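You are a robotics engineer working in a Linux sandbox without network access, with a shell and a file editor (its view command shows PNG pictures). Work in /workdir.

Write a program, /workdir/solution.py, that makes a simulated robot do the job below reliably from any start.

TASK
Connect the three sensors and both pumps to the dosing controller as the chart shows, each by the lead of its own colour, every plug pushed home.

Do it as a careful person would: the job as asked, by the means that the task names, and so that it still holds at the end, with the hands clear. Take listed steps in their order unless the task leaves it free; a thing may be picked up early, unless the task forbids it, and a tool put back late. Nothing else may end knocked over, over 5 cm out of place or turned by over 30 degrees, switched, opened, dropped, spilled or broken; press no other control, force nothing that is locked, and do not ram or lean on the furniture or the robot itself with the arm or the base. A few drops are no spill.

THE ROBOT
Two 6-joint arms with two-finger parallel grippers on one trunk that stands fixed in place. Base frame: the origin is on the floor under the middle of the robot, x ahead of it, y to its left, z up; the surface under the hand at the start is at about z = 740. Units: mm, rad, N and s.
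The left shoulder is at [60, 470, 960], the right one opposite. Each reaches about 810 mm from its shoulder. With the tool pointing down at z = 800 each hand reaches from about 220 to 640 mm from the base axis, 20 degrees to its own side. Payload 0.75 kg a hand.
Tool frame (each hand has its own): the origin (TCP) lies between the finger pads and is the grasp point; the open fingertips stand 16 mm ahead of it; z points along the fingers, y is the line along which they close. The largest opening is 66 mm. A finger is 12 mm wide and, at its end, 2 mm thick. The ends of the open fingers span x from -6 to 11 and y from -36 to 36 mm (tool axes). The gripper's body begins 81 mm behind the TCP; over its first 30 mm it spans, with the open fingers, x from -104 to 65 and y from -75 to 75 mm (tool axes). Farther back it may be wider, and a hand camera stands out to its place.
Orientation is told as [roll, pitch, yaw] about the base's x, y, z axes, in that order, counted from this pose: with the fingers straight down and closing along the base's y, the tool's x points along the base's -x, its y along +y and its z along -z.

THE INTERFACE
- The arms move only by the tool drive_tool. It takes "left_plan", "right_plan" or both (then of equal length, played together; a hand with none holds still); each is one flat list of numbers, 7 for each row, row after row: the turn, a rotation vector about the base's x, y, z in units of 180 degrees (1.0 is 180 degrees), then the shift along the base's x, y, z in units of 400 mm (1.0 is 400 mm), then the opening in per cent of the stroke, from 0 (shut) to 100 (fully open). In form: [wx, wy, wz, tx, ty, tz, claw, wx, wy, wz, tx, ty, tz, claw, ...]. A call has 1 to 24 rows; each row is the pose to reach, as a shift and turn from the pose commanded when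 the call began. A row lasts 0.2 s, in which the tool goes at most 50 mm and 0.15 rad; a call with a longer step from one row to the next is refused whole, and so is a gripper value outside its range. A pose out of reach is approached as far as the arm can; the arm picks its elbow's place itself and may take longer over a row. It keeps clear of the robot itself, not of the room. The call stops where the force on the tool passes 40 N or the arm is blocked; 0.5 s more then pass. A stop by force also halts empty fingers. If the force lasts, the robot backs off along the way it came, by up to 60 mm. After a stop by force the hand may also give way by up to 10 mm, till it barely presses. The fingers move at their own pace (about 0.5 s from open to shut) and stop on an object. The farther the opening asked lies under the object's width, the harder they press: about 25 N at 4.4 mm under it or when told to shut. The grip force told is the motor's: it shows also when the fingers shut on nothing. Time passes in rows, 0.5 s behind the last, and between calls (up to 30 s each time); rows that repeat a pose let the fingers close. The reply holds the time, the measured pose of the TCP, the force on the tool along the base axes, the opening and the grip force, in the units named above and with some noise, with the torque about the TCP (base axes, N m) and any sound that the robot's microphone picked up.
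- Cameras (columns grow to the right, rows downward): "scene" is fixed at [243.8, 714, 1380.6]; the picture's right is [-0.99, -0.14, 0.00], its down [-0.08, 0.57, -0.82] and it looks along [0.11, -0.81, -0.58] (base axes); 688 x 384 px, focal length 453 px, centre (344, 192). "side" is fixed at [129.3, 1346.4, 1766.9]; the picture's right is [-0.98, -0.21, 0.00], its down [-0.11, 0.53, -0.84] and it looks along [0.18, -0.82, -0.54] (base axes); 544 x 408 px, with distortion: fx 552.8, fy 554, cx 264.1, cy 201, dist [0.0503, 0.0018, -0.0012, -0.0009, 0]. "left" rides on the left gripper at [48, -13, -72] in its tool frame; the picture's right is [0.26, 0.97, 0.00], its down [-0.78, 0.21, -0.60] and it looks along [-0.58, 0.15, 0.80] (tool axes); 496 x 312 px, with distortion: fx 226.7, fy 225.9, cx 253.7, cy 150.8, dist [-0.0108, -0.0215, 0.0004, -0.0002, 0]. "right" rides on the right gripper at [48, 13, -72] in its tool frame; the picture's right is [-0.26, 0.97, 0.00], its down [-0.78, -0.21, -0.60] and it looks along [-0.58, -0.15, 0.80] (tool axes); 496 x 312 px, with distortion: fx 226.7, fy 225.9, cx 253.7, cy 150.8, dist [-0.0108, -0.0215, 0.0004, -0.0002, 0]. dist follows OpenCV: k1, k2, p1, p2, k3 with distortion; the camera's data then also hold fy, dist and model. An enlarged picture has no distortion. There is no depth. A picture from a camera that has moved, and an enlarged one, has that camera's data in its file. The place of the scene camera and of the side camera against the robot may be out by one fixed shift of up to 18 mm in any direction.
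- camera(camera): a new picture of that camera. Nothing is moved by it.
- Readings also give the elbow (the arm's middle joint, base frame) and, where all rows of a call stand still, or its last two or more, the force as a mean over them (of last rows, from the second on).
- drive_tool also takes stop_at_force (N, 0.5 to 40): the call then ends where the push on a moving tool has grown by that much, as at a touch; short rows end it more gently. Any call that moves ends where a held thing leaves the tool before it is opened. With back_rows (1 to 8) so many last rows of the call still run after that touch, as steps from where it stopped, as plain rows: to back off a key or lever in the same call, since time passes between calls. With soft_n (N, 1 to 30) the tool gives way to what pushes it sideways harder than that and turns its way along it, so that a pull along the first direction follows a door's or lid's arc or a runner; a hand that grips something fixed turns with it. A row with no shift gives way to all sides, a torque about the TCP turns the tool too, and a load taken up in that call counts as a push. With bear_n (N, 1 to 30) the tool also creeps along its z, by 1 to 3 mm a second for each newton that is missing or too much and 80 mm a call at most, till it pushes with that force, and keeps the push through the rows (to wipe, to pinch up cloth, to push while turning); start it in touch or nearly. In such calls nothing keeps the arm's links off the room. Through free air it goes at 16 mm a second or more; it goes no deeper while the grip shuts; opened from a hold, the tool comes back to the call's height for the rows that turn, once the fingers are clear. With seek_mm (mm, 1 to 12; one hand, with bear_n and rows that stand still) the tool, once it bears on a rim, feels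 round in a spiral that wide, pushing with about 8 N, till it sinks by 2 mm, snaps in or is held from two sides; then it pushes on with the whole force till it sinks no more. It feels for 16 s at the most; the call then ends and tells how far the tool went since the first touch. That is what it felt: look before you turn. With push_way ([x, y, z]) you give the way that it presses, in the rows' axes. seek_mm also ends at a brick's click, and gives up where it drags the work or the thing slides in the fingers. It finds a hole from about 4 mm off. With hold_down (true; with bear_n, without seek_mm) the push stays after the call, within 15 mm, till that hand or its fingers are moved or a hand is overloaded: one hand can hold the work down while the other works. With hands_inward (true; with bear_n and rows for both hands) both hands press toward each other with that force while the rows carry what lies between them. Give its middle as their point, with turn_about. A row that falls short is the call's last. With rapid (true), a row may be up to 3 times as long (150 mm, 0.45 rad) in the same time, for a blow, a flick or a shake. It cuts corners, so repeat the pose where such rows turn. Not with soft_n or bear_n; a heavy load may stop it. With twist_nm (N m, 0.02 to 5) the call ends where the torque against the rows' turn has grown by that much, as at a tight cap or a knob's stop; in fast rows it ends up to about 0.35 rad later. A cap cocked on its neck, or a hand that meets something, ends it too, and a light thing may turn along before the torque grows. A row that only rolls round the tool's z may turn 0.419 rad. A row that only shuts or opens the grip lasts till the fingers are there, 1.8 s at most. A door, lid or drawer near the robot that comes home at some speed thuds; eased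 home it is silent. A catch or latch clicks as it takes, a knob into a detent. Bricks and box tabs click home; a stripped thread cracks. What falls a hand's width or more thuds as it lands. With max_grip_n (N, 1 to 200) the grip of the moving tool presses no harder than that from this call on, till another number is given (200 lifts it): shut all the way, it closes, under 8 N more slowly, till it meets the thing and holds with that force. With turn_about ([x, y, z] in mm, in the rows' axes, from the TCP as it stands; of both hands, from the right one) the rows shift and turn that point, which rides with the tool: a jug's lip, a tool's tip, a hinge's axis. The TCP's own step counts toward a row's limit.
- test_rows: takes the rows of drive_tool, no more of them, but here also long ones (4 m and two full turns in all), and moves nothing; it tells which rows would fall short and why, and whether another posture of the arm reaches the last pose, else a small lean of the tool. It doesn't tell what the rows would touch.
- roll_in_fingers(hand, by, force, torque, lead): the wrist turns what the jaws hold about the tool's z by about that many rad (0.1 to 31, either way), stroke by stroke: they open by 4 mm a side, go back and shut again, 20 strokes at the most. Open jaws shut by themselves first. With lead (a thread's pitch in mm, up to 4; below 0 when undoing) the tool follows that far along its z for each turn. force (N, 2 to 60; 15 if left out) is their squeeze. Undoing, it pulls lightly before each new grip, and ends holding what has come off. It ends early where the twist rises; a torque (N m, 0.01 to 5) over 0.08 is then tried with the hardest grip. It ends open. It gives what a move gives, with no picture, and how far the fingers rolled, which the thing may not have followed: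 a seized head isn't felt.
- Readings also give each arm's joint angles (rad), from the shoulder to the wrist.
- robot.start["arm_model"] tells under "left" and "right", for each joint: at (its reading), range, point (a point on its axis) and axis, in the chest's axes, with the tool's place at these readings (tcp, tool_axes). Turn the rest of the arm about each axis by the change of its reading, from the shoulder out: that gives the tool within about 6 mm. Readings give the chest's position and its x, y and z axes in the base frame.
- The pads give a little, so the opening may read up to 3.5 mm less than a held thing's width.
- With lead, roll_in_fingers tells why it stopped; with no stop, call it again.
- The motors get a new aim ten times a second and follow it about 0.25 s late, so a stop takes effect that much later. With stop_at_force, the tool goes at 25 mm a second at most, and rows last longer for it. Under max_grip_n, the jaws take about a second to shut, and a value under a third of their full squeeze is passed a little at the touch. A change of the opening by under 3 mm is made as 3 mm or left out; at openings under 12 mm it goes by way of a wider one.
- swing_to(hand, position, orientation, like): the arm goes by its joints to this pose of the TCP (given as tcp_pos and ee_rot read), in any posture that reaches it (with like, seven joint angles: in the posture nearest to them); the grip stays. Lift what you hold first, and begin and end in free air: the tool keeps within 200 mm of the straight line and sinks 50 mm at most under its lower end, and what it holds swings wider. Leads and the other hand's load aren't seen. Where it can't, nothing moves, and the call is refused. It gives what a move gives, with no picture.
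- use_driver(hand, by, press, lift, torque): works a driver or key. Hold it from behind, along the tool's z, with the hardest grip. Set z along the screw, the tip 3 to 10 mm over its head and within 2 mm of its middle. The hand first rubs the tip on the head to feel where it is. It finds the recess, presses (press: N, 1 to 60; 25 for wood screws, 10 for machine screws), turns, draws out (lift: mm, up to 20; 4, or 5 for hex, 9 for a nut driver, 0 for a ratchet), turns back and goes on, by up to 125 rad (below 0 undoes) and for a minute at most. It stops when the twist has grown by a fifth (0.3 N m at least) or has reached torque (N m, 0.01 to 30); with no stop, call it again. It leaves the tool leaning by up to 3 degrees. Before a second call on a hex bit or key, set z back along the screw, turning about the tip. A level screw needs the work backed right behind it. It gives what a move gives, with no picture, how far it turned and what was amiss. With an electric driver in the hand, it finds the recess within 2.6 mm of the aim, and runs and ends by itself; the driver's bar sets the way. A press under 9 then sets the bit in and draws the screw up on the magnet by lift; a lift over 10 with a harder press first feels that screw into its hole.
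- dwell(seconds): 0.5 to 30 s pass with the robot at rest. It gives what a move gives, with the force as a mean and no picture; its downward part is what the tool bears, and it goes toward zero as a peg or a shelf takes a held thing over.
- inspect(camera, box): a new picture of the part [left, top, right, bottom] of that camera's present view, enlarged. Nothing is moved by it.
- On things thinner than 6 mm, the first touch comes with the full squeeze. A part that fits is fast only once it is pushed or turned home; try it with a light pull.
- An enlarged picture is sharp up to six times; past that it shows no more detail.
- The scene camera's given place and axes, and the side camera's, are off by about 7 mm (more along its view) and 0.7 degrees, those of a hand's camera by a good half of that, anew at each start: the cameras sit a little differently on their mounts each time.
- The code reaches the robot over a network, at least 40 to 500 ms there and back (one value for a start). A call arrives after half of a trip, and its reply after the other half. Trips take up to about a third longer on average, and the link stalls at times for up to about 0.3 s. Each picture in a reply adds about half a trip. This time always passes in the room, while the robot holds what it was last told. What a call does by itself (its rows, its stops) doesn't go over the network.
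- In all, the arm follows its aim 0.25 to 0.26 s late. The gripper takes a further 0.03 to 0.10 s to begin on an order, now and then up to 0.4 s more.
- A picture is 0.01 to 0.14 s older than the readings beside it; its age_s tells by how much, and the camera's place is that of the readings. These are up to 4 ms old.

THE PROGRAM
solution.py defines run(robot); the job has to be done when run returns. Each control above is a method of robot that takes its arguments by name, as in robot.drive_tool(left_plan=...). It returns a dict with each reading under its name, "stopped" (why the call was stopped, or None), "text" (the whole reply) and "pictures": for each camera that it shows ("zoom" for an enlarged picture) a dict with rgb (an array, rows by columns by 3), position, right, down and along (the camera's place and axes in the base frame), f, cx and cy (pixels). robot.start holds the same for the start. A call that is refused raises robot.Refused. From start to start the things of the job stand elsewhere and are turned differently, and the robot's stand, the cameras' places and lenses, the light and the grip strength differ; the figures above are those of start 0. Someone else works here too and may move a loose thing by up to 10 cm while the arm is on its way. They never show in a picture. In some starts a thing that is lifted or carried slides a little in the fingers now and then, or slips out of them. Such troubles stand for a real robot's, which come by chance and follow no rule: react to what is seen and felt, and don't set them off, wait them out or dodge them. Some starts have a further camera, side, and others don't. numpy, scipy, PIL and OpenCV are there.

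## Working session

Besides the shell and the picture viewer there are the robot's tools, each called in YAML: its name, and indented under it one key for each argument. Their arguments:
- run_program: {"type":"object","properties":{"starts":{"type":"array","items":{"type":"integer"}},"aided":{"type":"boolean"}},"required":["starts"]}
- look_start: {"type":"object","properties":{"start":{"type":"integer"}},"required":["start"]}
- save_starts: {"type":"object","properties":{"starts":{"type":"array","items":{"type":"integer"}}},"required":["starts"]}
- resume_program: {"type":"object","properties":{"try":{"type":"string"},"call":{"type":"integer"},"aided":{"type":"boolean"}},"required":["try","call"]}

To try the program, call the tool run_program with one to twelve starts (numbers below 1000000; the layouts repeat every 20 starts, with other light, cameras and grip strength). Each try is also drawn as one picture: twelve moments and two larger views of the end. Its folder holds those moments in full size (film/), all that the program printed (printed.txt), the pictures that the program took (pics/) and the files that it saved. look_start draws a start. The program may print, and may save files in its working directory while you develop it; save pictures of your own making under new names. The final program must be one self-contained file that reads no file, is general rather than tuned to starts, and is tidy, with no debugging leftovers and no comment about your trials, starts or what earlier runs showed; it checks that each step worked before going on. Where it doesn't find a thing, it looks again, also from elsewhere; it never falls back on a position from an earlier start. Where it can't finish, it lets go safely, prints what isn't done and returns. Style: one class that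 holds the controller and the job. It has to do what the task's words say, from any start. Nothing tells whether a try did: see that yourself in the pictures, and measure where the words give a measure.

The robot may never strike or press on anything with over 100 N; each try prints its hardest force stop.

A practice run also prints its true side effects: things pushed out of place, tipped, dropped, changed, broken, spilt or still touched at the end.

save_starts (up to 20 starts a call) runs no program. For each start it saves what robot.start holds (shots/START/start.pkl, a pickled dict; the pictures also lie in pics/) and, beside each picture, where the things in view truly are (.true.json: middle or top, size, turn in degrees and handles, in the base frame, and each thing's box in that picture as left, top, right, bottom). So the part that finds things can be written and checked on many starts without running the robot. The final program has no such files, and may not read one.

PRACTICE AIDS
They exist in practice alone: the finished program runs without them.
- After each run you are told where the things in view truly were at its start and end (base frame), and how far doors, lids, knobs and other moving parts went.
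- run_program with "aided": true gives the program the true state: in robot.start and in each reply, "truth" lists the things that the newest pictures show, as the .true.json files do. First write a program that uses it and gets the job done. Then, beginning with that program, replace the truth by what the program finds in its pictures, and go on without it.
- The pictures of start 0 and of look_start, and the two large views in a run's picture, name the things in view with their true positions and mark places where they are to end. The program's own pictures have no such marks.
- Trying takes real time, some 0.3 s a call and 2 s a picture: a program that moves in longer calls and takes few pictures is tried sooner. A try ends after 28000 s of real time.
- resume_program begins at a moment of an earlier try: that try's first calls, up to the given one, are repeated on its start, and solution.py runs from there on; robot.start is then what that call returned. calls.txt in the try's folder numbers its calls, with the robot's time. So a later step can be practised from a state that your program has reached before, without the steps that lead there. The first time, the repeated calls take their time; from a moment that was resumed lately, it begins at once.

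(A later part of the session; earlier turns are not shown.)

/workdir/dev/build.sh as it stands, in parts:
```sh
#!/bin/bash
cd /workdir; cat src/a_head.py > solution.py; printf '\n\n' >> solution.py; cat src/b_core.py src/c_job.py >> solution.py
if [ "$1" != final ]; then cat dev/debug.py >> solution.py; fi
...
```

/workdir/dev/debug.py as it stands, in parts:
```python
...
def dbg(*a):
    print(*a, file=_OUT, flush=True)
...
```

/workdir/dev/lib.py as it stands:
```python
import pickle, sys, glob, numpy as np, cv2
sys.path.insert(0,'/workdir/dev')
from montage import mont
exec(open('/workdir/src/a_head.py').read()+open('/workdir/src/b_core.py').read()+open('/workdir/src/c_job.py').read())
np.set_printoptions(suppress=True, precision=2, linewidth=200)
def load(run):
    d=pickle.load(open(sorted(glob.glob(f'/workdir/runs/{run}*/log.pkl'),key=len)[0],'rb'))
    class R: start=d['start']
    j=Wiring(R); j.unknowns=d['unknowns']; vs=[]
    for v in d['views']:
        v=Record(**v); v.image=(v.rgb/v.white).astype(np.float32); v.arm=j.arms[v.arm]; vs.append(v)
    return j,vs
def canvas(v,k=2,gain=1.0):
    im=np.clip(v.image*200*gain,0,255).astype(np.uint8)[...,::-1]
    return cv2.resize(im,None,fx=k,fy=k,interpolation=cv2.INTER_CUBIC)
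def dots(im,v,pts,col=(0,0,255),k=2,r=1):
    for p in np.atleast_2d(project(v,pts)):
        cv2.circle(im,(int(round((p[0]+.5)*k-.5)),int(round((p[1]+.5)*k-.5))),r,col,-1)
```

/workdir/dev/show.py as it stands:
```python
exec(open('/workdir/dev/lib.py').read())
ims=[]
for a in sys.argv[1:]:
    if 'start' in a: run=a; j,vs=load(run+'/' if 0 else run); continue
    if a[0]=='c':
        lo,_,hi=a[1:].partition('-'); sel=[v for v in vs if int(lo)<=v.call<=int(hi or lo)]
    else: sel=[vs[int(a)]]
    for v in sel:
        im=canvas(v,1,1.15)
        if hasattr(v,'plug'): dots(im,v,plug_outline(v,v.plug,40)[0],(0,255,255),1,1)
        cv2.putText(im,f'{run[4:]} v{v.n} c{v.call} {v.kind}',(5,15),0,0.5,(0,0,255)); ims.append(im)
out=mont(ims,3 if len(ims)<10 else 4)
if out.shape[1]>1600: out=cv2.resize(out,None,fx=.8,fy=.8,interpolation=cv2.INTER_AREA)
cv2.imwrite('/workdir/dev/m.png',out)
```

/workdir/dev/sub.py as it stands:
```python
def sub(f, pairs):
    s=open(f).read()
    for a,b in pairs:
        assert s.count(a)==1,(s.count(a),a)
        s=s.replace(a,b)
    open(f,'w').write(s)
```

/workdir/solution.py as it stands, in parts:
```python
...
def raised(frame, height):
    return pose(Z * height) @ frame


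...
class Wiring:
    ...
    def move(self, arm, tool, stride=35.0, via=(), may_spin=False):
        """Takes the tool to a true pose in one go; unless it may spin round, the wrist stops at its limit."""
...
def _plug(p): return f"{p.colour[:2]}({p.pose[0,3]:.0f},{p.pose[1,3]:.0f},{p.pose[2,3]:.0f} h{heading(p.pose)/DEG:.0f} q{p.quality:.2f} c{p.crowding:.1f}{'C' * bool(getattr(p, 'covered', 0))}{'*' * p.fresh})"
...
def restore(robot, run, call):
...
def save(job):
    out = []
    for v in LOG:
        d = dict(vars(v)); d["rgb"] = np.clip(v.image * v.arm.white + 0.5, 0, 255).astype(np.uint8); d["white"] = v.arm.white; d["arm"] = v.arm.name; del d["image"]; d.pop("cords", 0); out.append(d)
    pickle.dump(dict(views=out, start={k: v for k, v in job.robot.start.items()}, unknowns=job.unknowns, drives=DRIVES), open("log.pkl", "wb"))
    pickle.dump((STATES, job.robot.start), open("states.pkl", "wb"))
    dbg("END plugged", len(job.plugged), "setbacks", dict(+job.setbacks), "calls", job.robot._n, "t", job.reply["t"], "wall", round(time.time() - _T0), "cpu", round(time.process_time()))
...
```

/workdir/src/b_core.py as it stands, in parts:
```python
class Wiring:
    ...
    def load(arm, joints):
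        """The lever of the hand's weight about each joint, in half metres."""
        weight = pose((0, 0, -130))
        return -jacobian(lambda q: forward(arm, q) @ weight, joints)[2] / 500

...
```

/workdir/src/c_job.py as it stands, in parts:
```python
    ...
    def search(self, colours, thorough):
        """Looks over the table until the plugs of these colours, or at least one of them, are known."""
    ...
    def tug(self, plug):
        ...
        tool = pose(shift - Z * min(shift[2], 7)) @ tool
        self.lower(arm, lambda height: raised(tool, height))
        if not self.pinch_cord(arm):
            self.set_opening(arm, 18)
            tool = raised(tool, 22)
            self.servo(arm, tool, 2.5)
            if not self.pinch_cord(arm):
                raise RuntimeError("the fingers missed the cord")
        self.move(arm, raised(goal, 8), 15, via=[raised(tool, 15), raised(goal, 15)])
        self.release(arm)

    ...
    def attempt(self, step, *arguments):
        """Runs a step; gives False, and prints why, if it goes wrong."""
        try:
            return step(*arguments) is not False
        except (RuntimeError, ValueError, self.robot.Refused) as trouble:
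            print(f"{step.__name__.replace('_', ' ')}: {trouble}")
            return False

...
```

View /workdir/dev/m.png

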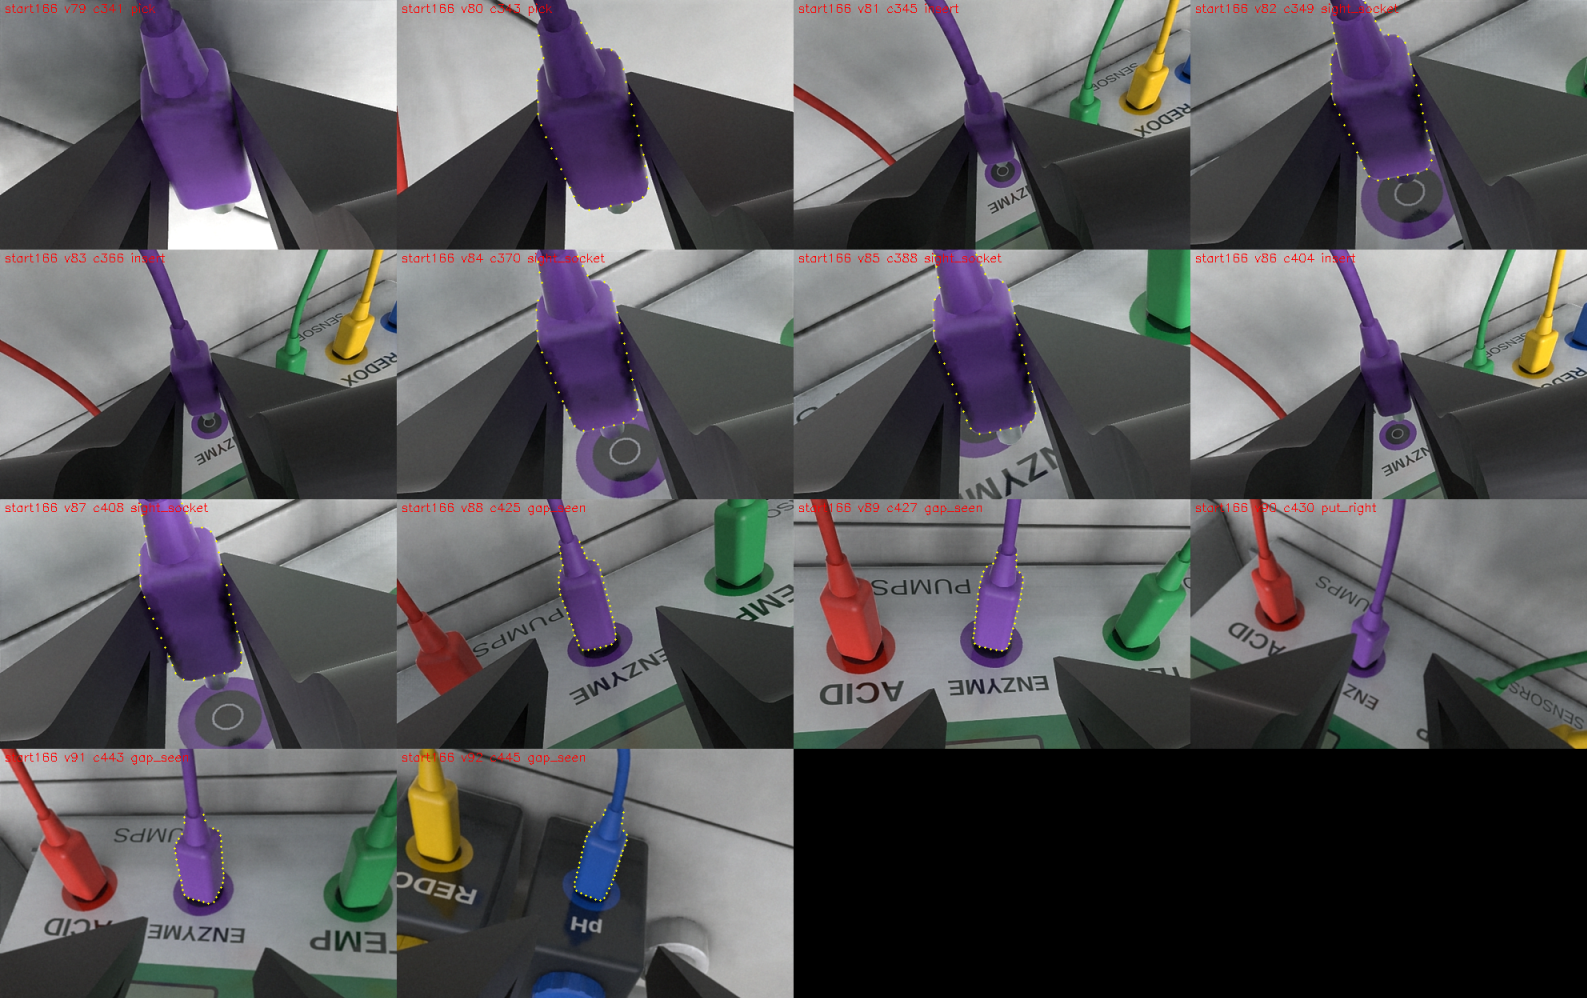

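```bash
cd /workdir; awk '/PLAN c453/,/CHECK/' runs/045_start179/dbg.txt | cut -c1-170 | head -60; python3 dev/show.py 045_start179 c450-530
```

```text
PLAN c453 t697.6 bld left bl(326,178,747 h-103 q0.61 c1.2C*) lean 0 tilt 22 cost 0.8
    move left c455 t705.6 to [326.6 182.3 806.4] err [1.9 2.5 0.8] [-0.8  1.  -0. ] F [2.1, -3.3, 4.7] 
  close v101 bl(324,177,747 h-102 q0.61 c1.0C*) 3 21
 TUG c456 bl(324,177,747 h-102 q0.61 c1.0C*)
    move left c457 t708.5 to [336.4 285.5 929.8] err [ 0.9 -7.1  2.3] [-1.4 -0.2 -0.2] F [-0.8, 1.5, -9.0] 
  table v102 bl(324,177,747 h-102 q0.61 c1.0C*)
  tug left [332.1 215.9 755. ] to [272.1 275.9 755. ] length 40
    move left c459 t710.9 to [332.1 215.9 810. ] err [-2.4  2.6 -0.2] [-0.4  0.5  0. ] F [-0.9, -0.4, 4.5] 
  cord shift v103 [ 1.  -0.2  0. ]
    move left c461 t712.4 to [333.1 215.7 785. ] err [-1.7  2.   0. ] [ 0.3  0.6 -0.2] F [-6.7, 8.6, 4.2] 
    move left c462 t713.6 to [333.1 215.7 771. ] err [ 1.6 -2.1  1. ] [-0.5 -0.3 -0.1] F [1.7, -1.0, 4.0] 
    move left c463 t714.7 to [333.1 215.7 771. ] err [-1.3  0.1  0.5] [0.2 0.1 0.1] F [-0.3, 1.7, 1.1] 
    move left c464 t716.0 to [333.1 215.7 762. ] err [-0.8 -2.1  0.3] [-0.3 -0.1 -0.2] F [1.9, -0.9, 4.3] 
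    move left c465 t717.4 to [333.1 215.7 755. ] err [-1.6 -1.   1.3] [ 0.  -0.1  0.1] F [-9.8, 8.0, 11.7] 
  jaws 1.4 -> 3.1 8.0
  !! c467 t721.5 ['stopped in row 10 (left hand): the force on the tool passed its limit at 40 N (the readings are from after the stop); the commanded pose is now the mea
XX c467 t721.5 move: stopped in row 10 (left hand): the force on the tool passed its limit at 40 N (the readings are from after the stop); the commanded pose is now the m
  jaws 30 -> 27.6 0.0
    move left c469 t725.2 to [311.2 247.7 843.7] err [ 5.4 -0.3  1.9] [-0.2 -0.8  0.5] F [11.1, -7.8, -10.5] via
    move left c470 t726.8 to [317.6 179.  883.3] err [ 13.4  18.  -11.9] [ 2.7 -0.8  0.2] F [8.5, 20.9, -5.9] 
  table v104 bl(316,207,746 h-93 q0.72 c1.4C*)
PLAN c471 t726.8 bld left bl(316,207,746 h-93 q0.72 c1.4C*) lean 0 tilt 32 cost 2.0
    move left c472 t730.2 to [316.3 212.3 806.1] err [ 7.4 -3.4 10.7] [ 0.3 -1.1  0.4] F [22.5, -1.1, -6.5] 
  close v105 bl(317,206,747 h-93 q0.72 c0.0*) 0 28
    move left c474 t732.8 to [317.5 211.6 788.2] err [ 1.4  2.2 -2.6] [0.7 0.1 0.7] F [14.7, 4.4, 4.0] 
    move left c475 t733.9 to [317.5 211.6 774.2] err [2.  0.7 1. ] [ 0.2 -0.3  0.5] F [17.9, 7.8, 3.6] 
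    move left c476 t735.3 to [317.5 211.6 765.2] err [1.9 0.4 1.8] [ 0.  -0.3  0.5] F [11.6, 12.8, 6.3] 
    move left c477 t736.6 to [317.5 211.6 758.2] err [ 2.  -0.4  2.2] [-0.2 -0.5  0.1] F [11.9, 12.4, 7.7] 
    move left c478 t737.7 to [317.5 211.6 758.2] err [1.6 0.1 1. ] [-0.  -0.4  0.1] F [13.5, 10.5, 9.5] 
  !! c479 t738.7 ['stopped in row 1 (left hand): the force on the tool passed its limit at 40 N (the readings are from after the stop); the commanded pose is now the meas
  jaws 0 -> 13.0 32.9
    move left c482 t742.9 to [322.6 211.6 828.2] err [ 0.4 -1.5 -0.9] [-0.7  0.7 -0.1] F [-2.3, 0.1, -8.5] via
XX c483 t742.9 measure_held: the plug can't be made out between the fingers
    move left c484 t744.9 to [323.  210.1 827.3] err [ 0.4 -2.   1.8] [-0.8 -0.  -0.2] F [-6.4, 3.3, -1.9] via
 LAY c484 bld
    move left c486 t751.4 to [428.1 310.8 817.2] err [-4.5 -3.6 -9. ] [ 1.1  5.3 -0.8] F [3.3, -3.4, 3.7] 
    move left c487 t752.9 to [428.1 310.8 774.2] err [-7.8 -1.1 -0.9] [-0.6  1.7 -0.7] F [2.9, -2.9, 2.3] 
    move left c488 t754.4 to [428.1 310.8 763.2] err [-2.6  4.5 -2.5] [-0.1  0.5  0.2] F [-10.4, 6.0, 8.5] 
  jaws 30 -> 29.9 0.0
    move left c490 t757.9 to [406.9 307.4 810.5] err [ 3.1  2.6 -1.7] [ 0.1 -0.1  0.1] F [8.7, -6.0, -8.1] via
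    move left c491 t761.0 to [434.7 307.1 884.3] err [  0.5  10.4 -10.8] [7.4 2.2 2.3] F [-14.4, 4.7, -0.4] 
  table v108 bl(443,326,745 h30 q1.00 c0.0*)
PLAN c492 t761.0 bld left bl(443,326,745 h30 q1.00 c0.0*) lean 0 tilt 22 cost 2.8
    move left c493 t763.6 to [439.4 323.8 805.6] err [-4.6 -0.1  3.7] [-2.3  0.6  0.1] F [10.3, -6.4, -5.0] 
  close v109 bl(443,325,746 h30 q1.00 c0.0*) 0 28
    move left c495 t765.1 to [439.5 323.2 787.9] err [-2.2  0.9  5.2] [-0.6 -0.1 -0.3] F [-8.7, 5.7, 3.7] 
    move left c496 t766.3 to [439.5 323.2 773.9] err [-0.1 -1.7  0.9] [-0.2  0.   0.1] F [-8.4, 5.7, 4.3] 
    move left c497 t768.1 to [439.5 323.2 764.9] err [-2.9  2.6 -1.2] [-0.1  0.5 -0.2] F [2.2, -1.5, 4.3] 
    move left c498 t769.4 to [439.5 323.2 757.9] err [-1.1  0.1  0.5] [-0.   0.4  0. ] F [-10.6, 7.7, 6.5] 
  jaws 0 -> 12.7 32.6
    move left c501 t773.9 to [426.3 323.2 827.9] err [ 3.3  0.7 -0.9] [ 0.1 -0.1 -0.2] F [10.1, -5.0, -7.2] via
  held v111 q0.93 n1 change [-0.5  1.   1. ] [-0.4  0.4  0. ]
 INSERT c502 bld roll 10
    move left c503 t776.2 to [458.2 370.2 826.4] err [ 3.1 -2.8  3.1] [ 1.8 -1.2 -2.4] F [4.7, -3.2, -2.9] 
  rings v112 {} local [0. 0. 0.] [0. 0. 0.] row [532.4  58.3   0.6] 0.01
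    move left c505 t778.1 to [474.2 370.2 799.4] err [-4.2 -1.7 -6.6] [-1.8  1.1  4.8] F [-10.5, 3.4, 3.9] 
    move left c506 t779.2 to [483.2 370.2 796.7] err [-1.5 -0.8 -0.3] [-0.1 -0.1 -0.1] F [-10.7, 2.0, 3.4] 
    move left c507 t780.4 to [492.2 370.2 796.7] err [ 0.3 -1.2 -0.9] [-0.2 -0.3 -0.5] F [-12.7, 3.8, 2.7] 
  rings v113 {'bld': 28} local [ 0.6 -0.6 -0.3] [-0.  -0.  -0.1] row [532.4  58.3   0.6] 0.01
  held v113 q0.90 n1 change [ 0.2  0.  -0.1] [ 0.  -0.9  0. ]
```

View /workdir/dev/m.png

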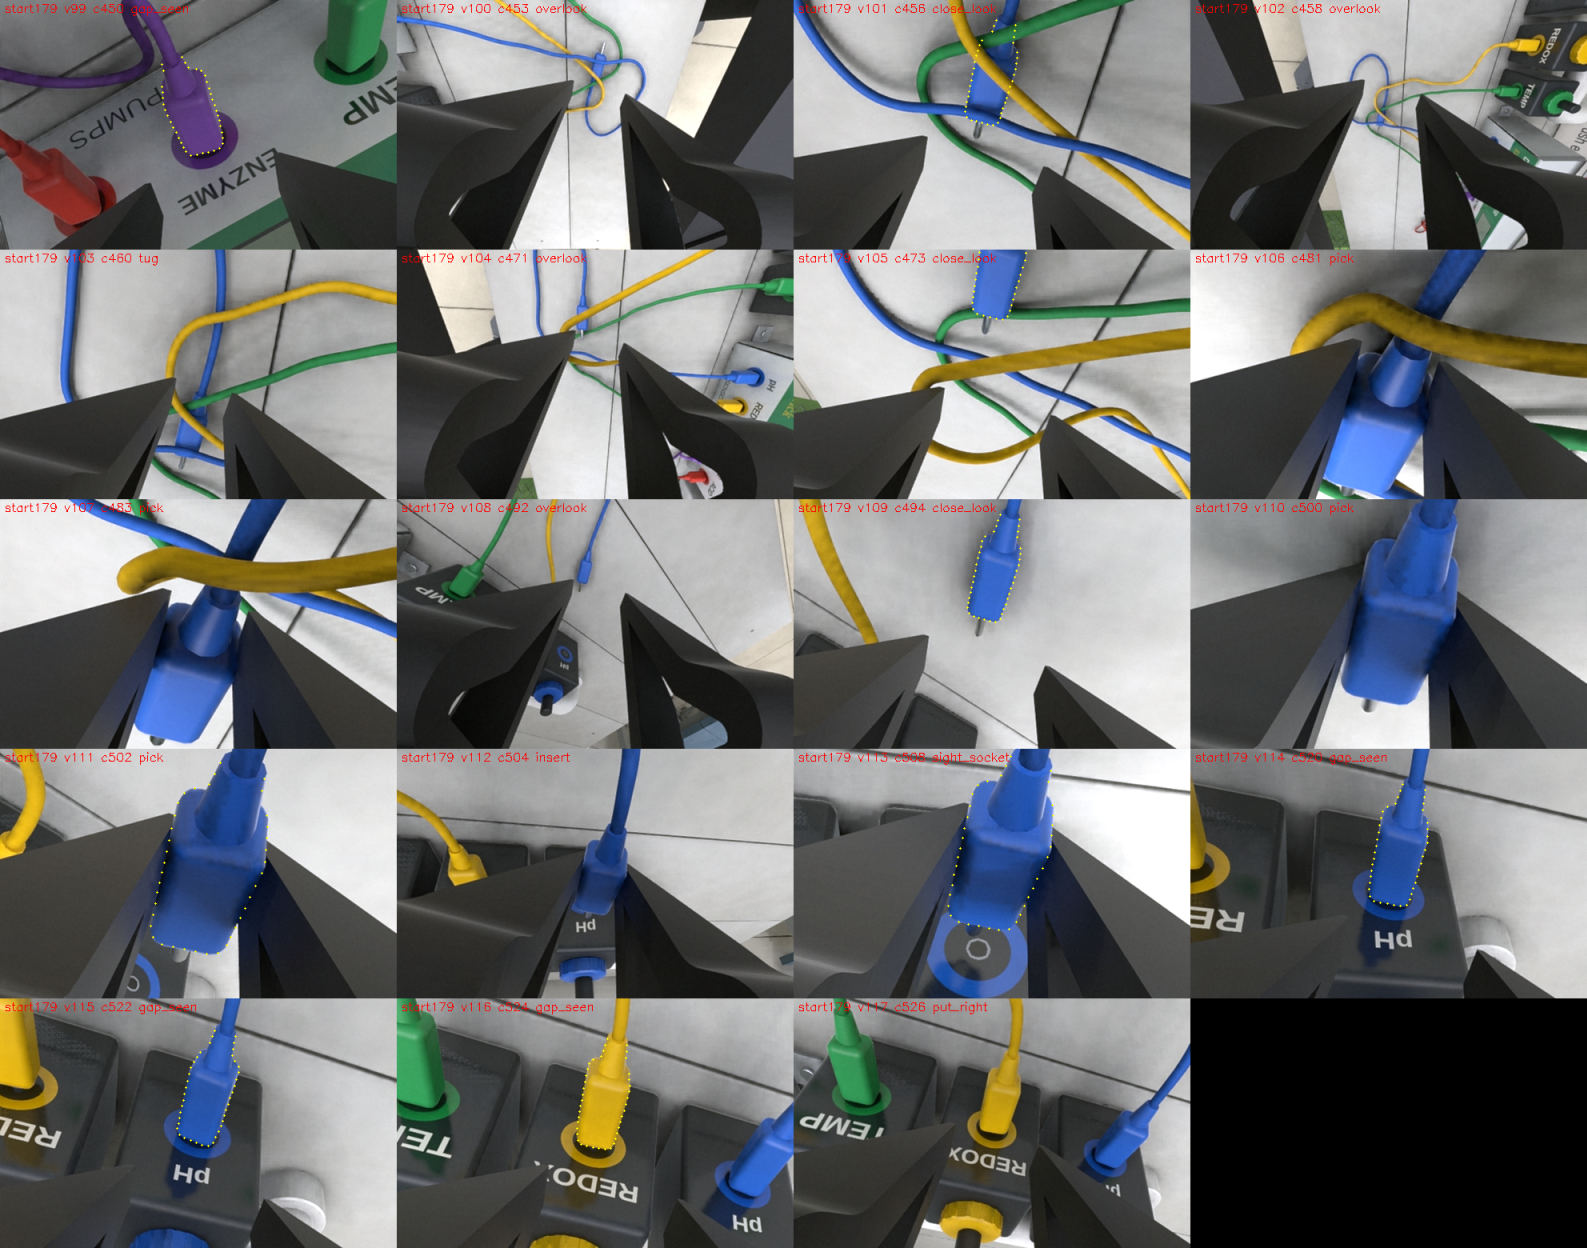

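```bash
cd /workdir; sed -n '/def snap/,$p' dev/debug.py | cut -c1-220; cat dev/only_insert.py | cut -c1-200; python3 -c "
import pickle;print(list(pickle.load(open('runs/045_start179/states.pkl','rb'))))" 2>&1 | tail -1; sed -n '448,456p' runs/045_start179/calls.txt | cut -c1-80; grep -h -c "TUG" runs/04[045]_start*/dbg.txt runs/03[78]_start*/dbg.txt | tr '\n' ' '
```

```text
def snap(j):
    d = {k: v for k, v in vars(j).items() if k not in ("robot", "prepare")}
    d["reply"] = {k: v for k, v in j.reply.items() if k != "pictures"}
    d["table_views"] = [Record(**{**vars(v), "image": np.zeros(v.image.shape[:2] + (0,)), "cords": v.cords.astype(np.uint8)}) for v in j.table_views]
    import zlib; STATES[j.robot._n] = zlib.compress(pickle.dumps(d))
def restore(robot, run, call):
    import glob, zlib
    states, start = pickle.load(open(glob.glob(f"/workdir/runs/{run}*/states.pkl")[0], "rb"))
    class Proxy:
        def __getattr__(self, k): return getattr(robot, k)
    p = Proxy(); p.start = start
    j = Wiring(p); vars(j).update(pickle.loads(zlib.decompress(states[call])))
    assert abs(j.reply["t"] - robot.start["t"]) < 0.7, (j.reply["t"], robot.start["t"], "resume from the snapshot's number less one")
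    if not isinstance(j.failed_grips, list): j.failed_grips = []
    for q in j.loose:
        if not hasattr(q, "eye"): q.fresh = False
    for v in j.table_views: v.cords = v.cords.astype(np.float32)
    return j
def save(job):
    out = []
    for v in LOG:
        d = dict(vars(v)); d["rgb"] = np.clip(v.image * v.arm.white + 0.5, 0, 255).astype(np.uint8); d["white"] = v.arm.white; d["arm"] = v.arm.name; del d["image"]; d.pop("cords", 0); out.append(d)
    pickle.dump(dict(views=out, start={k: v for k, v in job.robot.start.items()}, unknowns=job.unknowns, drives=DRIVES), open("log.pkl", "wb"))
    pickle.dump((STATES, job.robot.start), open("states.pkl", "wb"))
    dbg("END plugged", len(job.plugged), "setbacks", dict(+job.setbacks), "calls", job.robot._n, "t", job.reply["t"], "wall", round(time.time() - _T0), "cpu", round(time.process_time()))
RESUME = None
def run(robot):
    resumed = RESUME and robot.start["t"] > 1
    job = restore(robot, *RESUME) if resumed else Wiring(robot)
    if resumed: job.prepare = lambda *a: None
    try: job.run()
    except Exception: dbg(traceback.format_exc()); raise
    finally: vars(job).pop("prepare", 0); save(job)
CASES = {186.1: ("040_start134", 139, ("green", "controller"), -20), 167.0: ("037_start108", 107, ("green", "device"), 0), 278.3: ("040_start127", 210, ("yellow", "controller"), -10), 231.9: ("037_sta
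def run(robot):
    name, snapshot, key, roll = CASES[min(CASES, key=lambda t: abs(t - robot.start["t"]))]
    job = restore(robot, name, snapshot); arm = next(a for a in job.arms.values() if a.held is not None)
    try:
        if job.attempt(job.insert, arm, key, roll):
            job.release(arm); job.gap_seen(arm, key)
    finally: save(job)
        [118, 116,  97]]], shape=(408, 544, 3), dtype=uint8)}}, 'arm_model': {'left': {'at': [0.85399, -0.03735, 0.0, 1.31999, 0.00105, 1.87047, 0.85312], 'range': [[-3.05433, 3.05433], [-1.81514, 1.22173], [0.0, 0.0], [0.03491, 3.10669], [-3.05433, 3.05433], [-1.8326, 2.19911], [-3.05433, 3.05433]], 'point': [[60.0, 470.0, -48.1], [60.0, 470.0, 0.0], [60.0, 470.0, 0.0], [91.7, 433.6, 302.0], [217.7, 289.0, 358.9], [280.7, 216.7, 387.3], [279.8, 217.6, 282.5]], 'axis': [[0.0, 0.0, -1.0], [0.7539, 0.657, 0.0], [0.0, 0.0, 0.0], [0.7539, 0.657, 0.0], [-0.6299, 0.7228, -0.2842], [0.7541, 0.6568, -0.001], [0.0083, -0.008, 0.9999]], 'slides': [False, False, False, False, False, False, False], 'tcp': [279.1, 218.3, 187.5], 'tool_axes': [[-1.0, 0.0003, 0.0075], [0.0003, 1.0, 0.008], [-0.0075, 0.008, -0.9999]]}, 'right': {'at': [0.97512, 0.64804, 0.0, 0.74054, -0.00017, 1.76819, 0.97128], 'range': [[-3.05433, 3.05433], [-1.81514, 1.22173], [0.0, 0.0], [0.03491, 3.10669], [-3.05433, 3.05433], [-1.8326, 2.19911], [-3.05433, 3.05433]], 'point': [[60.0, -470.0, -48.0], [60.0, -470.0, 0.0], [60.0, -470.0, 0.0], [188.2, -280.8, 203.2], [298.6, -118.0, 239.4], [353.8, -36.5, 257.5], [352.9, -37.9, 152.8]], 'axis': [[0.0, 0.0, 1.0], [-0.8278, 0.561, 0.0], [0.0, 0.0, 0.0], [-0.8278, 0.561, 0.0], [0.5517, 0.8141, 0.1811], [-0.8278, 0.561, -0.0001], [-0.0086, -0.0128, -0.9999]], 'slides': [False, False, False, False, False, False, False], 'tcp': [352.1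, -39.1, 57.8], 'tool_axes': [[-1.0, -0.0031, 0.0078], [-0.0032, 0.9999, -0.0128], [-0.0078, -0.0128, -0.9999]]}}}]
448 689.2 s drive_tool
449 689.4 s inspect
450 693.4 s drive_tool
451 697.6 s drive_tool
452 697.8 s inspect
453 703.0 s drive_tool
454 705.6 s drive_tool
455 705.8 s inspect
456 708.5 s drive_tool
0 0 1 2 0 0 0 0 0 1 0 0 1 0 0 1 0 0 0 0 1 1 2 0 0 0 0 0 0 0 1 0 1 1 0 2 0 0 0 0 1 0 0 2 0 0 0 0 0 1 0 0 0 0 3 0 0 0 0 0 
```

```bash
cd /workdir; python3 - <<'E'
import glob,re,pickle
for f in sorted(glob.glob('runs/04[045]_start*/dbg.txt')+glob.glob('runs/03[78]_start*/dbg.txt')):
    L=open(f).read().split('\n'); last=None
    run=f.split('/')[1]
    for i,l in enumerate(L):
        if l.startswith('PLAN'): last=l
        if l.startswith('  tug '):
            c=int(re.search(r'c(\d+)',last).group(1))
            keys=pickle.load(open(f.replace('dbg.txt','states.pkl'),'rb'))[0]
            snap=max(k for k in keys if k<=c)
            calls=[x.split() for x in open(f.replace('dbg.txt','calls.txt')) if x[0].isdigit()]
            call=max((int(x[0]),x[1]) for x in calls if int(x[0])<=snap-1 and x[3]=='drive_tool')
            nxt=next((x for x in L[i:] if x.startswith('PLAN')),'')
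            print(run,'snap',snap,'call',call,last[4:60],'|',l[6:],'|',nxt[16:60])
E
```

```text
037_start104 snap 325 call (323, '516.0')  c328 t523.2 blc None bl(190,6,746 h-110 q0.82 c0.0C*) N | left [258.2 101.8 755. ] to [378.2  71.8 755. ] length 120 |  blc left bl(261,33,745 h-156 q0.97 c0.0*) l
037_start107 snap 320 call (318, '472.6')  c322 t477.2 bld left bl(309,130,746 h-87 q0.62 c1.0C*)  | left [296.2 200.1 755. ] to [296.2 290.1 755. ] length 72 |  bld left bl(310,129,746 h-88 q0.60 c0.9C*) 
037_start107 snap 339 call (338, '503.3')  c341 t505.5 bld left bl(310,129,746 h-88 q0.60 c0.9C*)  | left [272.8 214.8 755. ] to [272.8 304.8 755. ] length 104 |  bld left bl(311,208,746 h-92 q1.00 c0.0*) l
038_start113 snap 328 call (326, '544.7')  c330 t550.0 blc None bl(181,-112,745 h-106 q0.99 c0.0*) | left [224.7   0.1 756.4] to [344.7   0.1 756.4] length 120 |  blc right bl(253,-75,747 h-159 q1.00 c0.0*)
038_start118 snap 328 call (326, '580.0')  c346 t616.1 puc right pu(334,-192,747 h52 q0.57 c0.2C*) | right [ 295.2 -250.2  755. ] to [ 265.2 -310.2  755. ] length 72 |  puc right pu(326,-204,747 h56 q0.46 c0.0C*)
038_start118 snap 360 call (359, '646.1')  c434 t802.0 puc right pu(326,-204,747 h56 q0.46 c0.0C*) | right [ 285.1 -280.1  755. ] to [ 285.1 -370.1  755. ] length 88 |  puc right pu(329,-209,747 h37 q0.49 c0.6*) 
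038_start118 snap 564 call (562, '1066.1')  c576 t1089.7 puc right pu(326,-204,747 h54 q0.52 c0.0C* | right [ 282.4 -312.1  755. ] to [ 282.4 -402.1  755. ] length 120 | 5 puc right pu(298,-279,745 h77 q0.99 c0.0*)
040_start126 snap 257 call (255, '430.7')  c262 t443.1 pud right pu(370,-89,746 h53 q0.75 c1.0*) l | right [ 338.3 -131.6  755. ] to [ 368.3 -221.6  755. ] length 56 |  pud right pu(394,-172,745 h61 q0.96 c0.0*) 
040_start127 snap 359 call (357, '478.9')  c361 t483.1 bld left bl(309,135,746 h-90 q0.73 c0.7C*)  | left [298.9 204.5 755. ] to [298.9 294.5 755. ] length 72 |  bld left bl(308,137,746 h-87 q0.84 c0.6C*) 
040_start127 snap 379 call (377, '507.9')  c381 t512.1 bld left bl(309,137,746 h-87 q0.85 c0.6C*)  | left [274.1 223.9 755. ] to [274.1 313.9 755. ] length 104 |  bld left bl(309,135,748 h-86 q0.84 c0.6C*) 
040_start133 snap 323 call (321, '517.4')  c325 t522.5 blc None bl(182,-118,746 h-109 q1.00 c0.0*) | left [222.1 -22.1 756.4] to [312.1   7.9 756.4] length 104 |  blc left bl(243,-69,747 h-140 q1.00 c0.0*) 
044_start136 snap 197 call (195, '276.6')  c199 t281.7 yec left ye(355,6,747 h-94 q0.86 c0.2*) lea | left [358.6  46.7 755. ] to [298.6 106.7 755. ] length 40 |  pud right pu(295,12,745 h71 q1.00 c0.0*) le
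044_start139 snap 350 call (348, '473.9')  c361 t490.2 blc left bl(320,171,747 h-92 q0.58 c0.0C*)  | left [321.7 226.2 755. ] to [261.7 286.2 755. ] length 56 |  blc left bl(271,232,747 h-107 q0.68 c0.0*) 
044_start147 snap 341 call (339, '486.5')  c343 t491.0 bld left bl(310,129,746 h-87 q0.63 c1.0C*)  | left [296.5 198.6 755. ] to [296.5 288.6 755. ] length 72 |  bld left bl(316,216,746 h-83 q1.00 c0.0*) l
044_start148 snap 405 call (403, '539.5')  c408 t546.1 yed left ye(458,77,747 h-86 q0.71 c0.2C*) l | left [425.4 174.7 755. ] to [335.4 204.7 755. ] length 104 |  yed left ye(391,106,749 h-78 q0.66 c0.2*) l
044_start151 snap 204 call (202, '343.7')  c206 t348.8 grc left gr(363,-4,747 h-84 q0.70 c0.7*) le | left [335.2 142.3 755. ] to [275.2 202.3 755. ] length 152 |  bld left bl(285,-100,745 h-93 q1.00 c0.0*) 
044_start151 snap 364 call (362, '605.9')  c366 t610.8 grc right gr(347,54,747 h-58 q0.73 c1.9*) l | left [324.4  84.2 755. ] to [294.4 144.2 755. ] length 40 |  grc left gr(318,104,747 h-50 q0.95 c0.3*) l
045_start173 snap 397 call (395, '502.4')  c399 t507.0 blc None bl(184,-116,746 h-111 q1.00 c0.0*) | left [227.  -21.2 756.4] to [317.    8.8 756.4] length 104 |  blc left bl(246,-69,747 h-139 q1.00 c0.0*) 
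045_start176 snap 200 call (198, '299.5')  c202 t304.6 yec left ye(356,4,746 h-97 q0.84 c0.1*) lea | left [360.8  44.  755. ] to [300.8 104.  755. ] length 40 |  pud right pu(294,11,745 h72 q1.00 c0.0*) le
045_start179 snap 240 call (239, '371.9')  c242 t377.1 yec left ye(342,43,747 h-102 q1.00 c0.0*) l | left [351.5 112.4 755. ] to [291.5 172.4 755. ] length 72 |  yec left ye(307,104,745 h-90 q1.00 c0.0*) l
045_start179 snap 450 call (448, '689.2')  c453 t697.6 bld left bl(326,178,747 h-103 q0.61 c1.2C*) | left [332.1 215.9 755. ] to [272.1 275.9 755. ] length 40 |  bld left bl(316,207,746 h-93 q0.72 c1.4C*) 
```

```bash
cd /workdir; python3 - <<'E'
exec(open('dev/sub.py').read())
sub('src/c_job.py',[('''        self.move(arm, raised(goal, 8), 15, via=[raised(tool, 15), raised(goal, 15)])
''','''        self.move(arm, raised(tool, 30), 15)
        self.move(arm, raised(goal, 8), 15, via=[raised(goal, 30)])
''')])
E
cat > dev/only_tug.py <<'E'
CASES = {689.2: ("045_start179", 450), 473.9: ("044_start139", 350), 276.6: ("044_start136", 197), 605.9: ("044_start151", 364), 486.5: ("044_start147", 341),
         371.9: ("045_start179", 240), 430.7: ("040_start126", 257), 539.5: ("044_start148", 405), 502.4: ("045_start173", 397), 343.7: ("044_start151", 204), 299.5: ("045_start176", 200)}
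def run(robot):
    name, snapshot = CASES[min(CASES, key=lambda t: abs(t - robot.start["t"]))]
    job = restore(robot, name, snapshot); n = sum(job.tugs.values())
    try:
        for _ in range(3):
            job.attempt(job.next_plug)
            if sum(job.tugs.values()) > n: break
        job.attempt(job.choose)
        print([_plug(p) for p in job.loose])
    finally: save(job)
E
dev/build.sh dev; cat dev/only_tug.py >> solution.py
```

```text
(no output)
```

resume_program:
  try: "045_start179"
  call: 448

```text
start 179: the program ran to its end; ended at 728 s after 21 calls; force stops 1, the hardest at 40 N; side effects: none; picture: runs/046_start179/film.png
truly, at the start (base frame, mm): blue lead middle [304.0, 308.0, 743.0]; blue plug middle [282.0, 170.0, 747.0], turned -117.0 degrees; blue plug middle [322.0, 169.0, 747.0], turned -88.0 degrees; yellow lead middle [405.0, 217.0, 743.0]; yellow plug middle [355.0, 96.0, 747.0], turned -82.0 degrees; yellow plug middle [389.0, 76.0, 747.0], turned 74.0 degrees; green lead middle [458.0, 312.0, 743.0]; green plug middle [438.0, 173.0, 747.0], turned -102.0 degrees; green plug middle [478.0, 174.0, 747.0], turned -83.0 degrees; purple lead middle [416.0, -8.0, 743.0]; purple plug middle [459.0, 96.0, 747.0], turned 25.0 degrees; purple plug middle [499.0, 98.0, 747.0], turned 17.0 degrees; red lead middle [497.0, -107.0, 743.0]; red plug middle [460.0, 25.0, 747.0], turned 168.0 degrees; red plug middle [500.0, 30.0, 747.0], turned -134.0 degrees
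truly, at the end (base frame, mm): blue lead middle [335.0, 170.0, 753.0]; blue plug middle [518.0, 150.0, 785.0], turned -82.0 degrees; blue plug middle [383.0, 229.0, 747.0], turned 42.0 degrees; yellow lead middle [393.0, 208.0, 767.0]; yellow plug middle [516.0, 106.0, 785.0], turned -47.0 degrees; yellow plug middle [517.0, 312.0, 785.0], turned -55.0 degrees; green lead middle [390.0, 152.0, 760.0]; green plug middle [518.0, 60.0, 785.0], turned 92.0 degrees; green plug middle [518.0, 249.0, 785.0], turned 111.0 degrees; purple lead middle [475.0, -72.0, 773.0]; purple plug middle [516.0, -160.0, 785.0], turned 90.0 degrees; purple plug middle [516.0, 0.0, 785.0], turned -89.0 degrees; red lead middle [454.0, -176.0, 763.0]; red plug middle [516.0, -50.0, 785.0], turned 90.0 degrees; red plug middle [515.0, -254.0, 786.0], turned -142.0 degrees
connect: stopped in row 8 (left hand): the force on the tool passed its limit at 40 N (the readings are from after the stop); the commanded pose is now the measured one
['bl(383,228,746 h-28 q0.99 c0.0*)']
```

resume_program:
  try: "044_start139"
  call: 348

```text
start 139: the program ran to its end; ended at 504 s after 20 calls; force stops 2, the hardest at 40 N; side effects: none; picture: runs/047_start139/film.png
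truly, at the start (base frame, mm): blue lead middle [303.0, 308.0, 743.0]; blue plug middle [282.0, 170.0, 747.0], turned -117.0 degrees; blue plug middle [322.0, 170.0, 747.0], turned -88.0 degrees; yellow lead middle [405.0, 217.0, 743.0]; yellow plug middle [355.0, 96.0, 747.0], turned -82.0 degrees; yellow plug middle [389.0, 76.0, 747.0], turned 74.0 degrees; green lead middle [458.0, 312.0, 743.0]; green plug middle [438.0, 174.0, 747.0], turned -102.0 degrees; green plug middle [478.0, 174.0, 747.0], turned -83.0 degrees; purple lead middle [416.0, -8.0, 743.0]; purple plug middle [459.0, 96.0, 747.0], turned 25.0 degrees; purple plug middle [499.0, 98.0, 747.0], turned 17.0 degrees; red lead middle [497.0, -107.0, 743.0]; red plug middle [460.0, 25.0, 747.0], turned 168.0 degrees; red plug middle [500.0, 31.0, 747.0], turned -134.0 degrees
truly, at the end (base frame, mm): blue lead middle [350.0, 377.0, 752.0]; blue plug middle [518.0, 375.0, 785.0], turned -90.0 degrees; blue plug middle [268.0, 229.0, 747.0], turned -113.0 degrees; yellow lead middle [401.0, 194.0, 765.0]; yellow plug middle [518.0, 105.0, 785.0], turned 129.0 degrees; yellow plug middle [518.0, 312.0, 785.0], turned 96.0 degrees; green lead middle [392.0, 169.0, 763.0]; green plug middle [518.0, 60.0, 785.0], turned 86.0 degrees; green plug middle [518.0, 249.0, 785.0], turned -92.0 degrees; purple lead middle [471.0, -107.0, 759.0]; purple plug middle [516.0, 0.0, 785.0], turned -90.0 degrees; purple plug middle [516.0, -160.0, 785.0], turned -138.0 degrees; red lead middle [439.0, -173.0, 767.0]; red plug middle [515.0, -50.0, 786.0], turned 100.0 degrees; red plug middle [516.0, -255.0, 785.0], turned 73.0 degrees
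['bl(267,231,746 h-105 q0.72 c0.0*)']
```

resume_program:
  try: "044_start136"
  call: 195

```text
start 136: the program ran to its end; ended at 311 s after 20 calls; force stops 0; side effects: none; picture: runs/048_start136/film.png
truly, at the start (base frame, mm): blue lead middle [294.0, 245.0, 743.0]; blue plug middle [204.0, 138.0, 747.0], turned -148.0 degrees; blue plug middle [238.0, 117.0, 747.0], turned -119.0 degrees; yellow lead middle [369.0, 136.0, 743.0]; yellow plug middle [356.0, -2.0, 747.0], turned 101.0 degrees; yellow plug middle [396.0, 1.0, 747.0], turned 92.0 degrees; green lead middle [411.0, 275.0, 743.0]; green plug middle [383.0, 144.0, 747.0], turned 82.0 degrees; green plug middle [422.0, 133.0, 747.0], turned 93.0 degrees; purple lead middle [235.0, -115.0, 743.0]; purple plug middle [256.0, 21.0, 747.0], turned -50.0 degrees; purple plug middle [294.0, 9.0, 747.0], turned -41.0 degrees; red lead middle [367.0, -286.0, 743.0]; red plug middle [407.0, -155.0, 747.0], turned -118.0 degrees; red plug middle [443.0, -172.0, 747.0], turned -125.0 degrees
truly, at the end (base frame, mm): blue lead middle [278.0, 254.0, 743.0]; blue plug middle [204.0, 138.0, 747.0], turned -119.0 degrees; blue plug middle [240.0, 118.0, 747.0], turned 92.0 degrees; yellow lead middle [361.0, 241.0, 751.0]; yellow plug middle [297.0, 69.0, 747.0], turned -149.0 degrees; yellow plug middle [468.0, 262.0, 785.0], turned -50.0 degrees; green lead middle [340.0, 98.0, 761.0]; green plug middle [468.0, 10.0, 785.0], turned 91.0 degrees; green plug middle [468.0, 199.0, 785.0], turned -98.0 degrees; purple lead middle [235.0, -115.0, 743.0]; purple plug middle [256.0, 21.0, 747.0], turned -50.0 degrees; purple plug middle [294.0, 9.0, 747.0], turned -41.0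 degrees; red lead middle [342.0, -208.0, 760.0]; red plug middle [466.0, -100.0, 785.0], turned -111.0 degrees; red plug middle [466.0, -305.0, 785.0], turned 46.0 degrees
['bl(203,142,747 h-123 q1.00 c0.0)', 'bl(237,121,746 h-123 q0.99 c0.8)', 'ye(355,7,747 h-95 q0.84 c0.8C)', 'pu(295,12,745 h71 q1.00 c0.1*)', 'pu(256,24,746 h72 q0.68 c0.0C*)']
```

resume_program:
  try: "044_start147"
  call: 339

```text
start 147: the program ran to its end; ended at 522 s after 23 calls; force stops 0; side effects: none; picture: runs/049_start147/film.png
truly, at the start (base frame, mm): blue lead middle [292.0, 282.0, 743.0]; blue plug middle [254.0, 148.0, 747.0], turned -172.0 degrees; blue plug middle [294.0, 142.0, 747.0], turned 95.0 degrees; yellow lead middle [285.0, 147.0, 747.0]; yellow plug middle [292.0, 9.0, 747.0], turned 123.0 degrees; yellow plug middle [331.0, 17.0, 747.0], turned 96.0 degrees; green lead middle [418.0, 181.0, 743.0]; green plug middle [416.0, 41.0, 747.0], turned -95.0 degrees; green plug middle [456.0, 46.0, 747.0], turned -76.0 degrees; purple lead middle [275.0, -261.0, 743.0]; purple plug middle [316.0, -130.0, 747.0], turned -58.0 degrees; purple plug middle [352.0, -147.0, 747.0], turned -50.0 degrees; red lead middle [367.0, -244.0, 743.0]; red plug middle [420.0, -118.0, 747.0], turned -124.0 degrees; red plug middle [455.0, -139.0, 747.0], turned -131.0 degrees
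truly, at the end (base frame, mm): blue lead middle [328.0, 186.0, 753.0]; blue plug middle [518.0, 100.0, 785.0], turned 91.0 degrees; blue plug middle [314.0, 221.0, 747.0], turned -1.0 degrees; yellow lead middle [390.0, 161.0, 764.0]; yellow plug middle [518.0, 55.0, 785.0], turned 90.0 degrees; yellow plug middle [518.0, 262.0, 785.0], turned 97.0 degrees; green lead middle [390.0, 103.0, 761.0]; green plug middle [518.0, 10.0, 785.0], turned 90.0 degrees; green plug middle [518.0, 199.0, 785.0], turned -68.0 degrees; purple lead middle [387.0, -131.0, 762.0]; purple plug middle [516.0, -50.0, 785.0], turned 95.0 degrees; purple plug middle [516.0, -210.0, 785.0], turned 107.0 degrees; red lead middle [393.0, -209.0, 761.0]; red plug middle [516.0, -100.0, 785.0], turned -64.0 degrees; red plug middle [516.0, -305.0, 785.0], turned -66.0 degrees
['bl(317,220,746 h-79 q1.00 c0.0*)']
```

```bash
cd /workdir; cut -c1-170 runs/046_start179/dbg.txt | sed -n 4,24p; python3 dev/show.py 046_start179 c0-999
```

```text
PLAN c4 t697.2 bld left bl(326,178,747 h-103 q0.61 c1.2C*) lean 0 tilt 22 cost 0.8
    move left c6 t705.2 to [326.6 182.2 806.5] err [1.6 3.5 0.9] [-0.6  1.2  0.4] F [0.7, -1.8, 4.2] 
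  close v1 bl(324,176,746 h-102 q0.61 c0.9C*) 0 21
 TUG c7 bl(324,176,746 h-102 q0.61 c0.9C*)
    move left c8 t708.6 to [336.3 285.2 930.4] err [ 0.8 -8.5  1.8] [-1.8 -0.1 -0.6] F [0.4, 1.5, -7.5] 
  table v2 bl(324,176,746 h-102 q0.61 c0.9C*)
  tug left [332.2 215.6 755. ] to [272.2 275.6 755. ] length 40
    move left c10 t711.1 to [332.2 215.6 810. ] err [-1.9  2.6  0.1] [-0.4  0.3  0.1] F [1.2, -1.8, 5.1] 
  cord shift v3 [0. 0. 0.]
    move left c12 t712.6 to [332.2 215.6 785. ] err [-0.5  1.5 -0.4] [-0.1  0.3 -0.1] F [-3.1, 3.2, 3.2] 
    move left c13 t713.8 to [332.2 215.6 771. ] err [-1.4  0.2  0.6] [ 0.1  0.3 -0.1] F [-4.8, 5.0, 5.1] 
    move left c14 t715.1 to [332.2 215.6 762. ] err [ 0.2 -1.7  0.7] [-0.2 -0.3 -0.1] F [2.8, -1.8, 4.2] 
    move left c15 t716.5 to [332.2 215.6 755. ] err [-1.3 -0.5  1.2] [ 0.1  0.1 -0.2] F [-0.9, 3.3, 10.4] 
  jaws 1.4 -> 3.4 8.0
    move left c17 t719.7 to [332.2 215.6 785. ] err [-0.9  0.5 -1.6] [ 0.2  0.  -0. ] F [-3.1, 2.2, -8.1] 
  !! c18 t722.0 ['stopped in row 8 (left hand): the force on the tool passed its limit at 40 N (the readings are from after the stop); the commanded pose is now the measu
XX c18 t722.0 move: stopped in row 8 (left hand): the force on the tool passed its limit at 40 N (the readings are from after the stop); the commanded pose is now the mea
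  jaws 30 -> 27.0 0.1
    move left c20 t725.7 to [311.1 250.7 856.2] err [ 7.4 -0.4  3.9] [-0.7 -1.1  1. ] F [18.6, -10.7, -15.7] via
    move left c21 t727.4 to [317.8 178.7 883. ] err [-6.   7.9 -9.7] [2.3 1.1 0.7] F [-6.6, 11.4, -1.4] 
  table v4 bl(383,228,746 h-28 q0.99 c0.0*)
```

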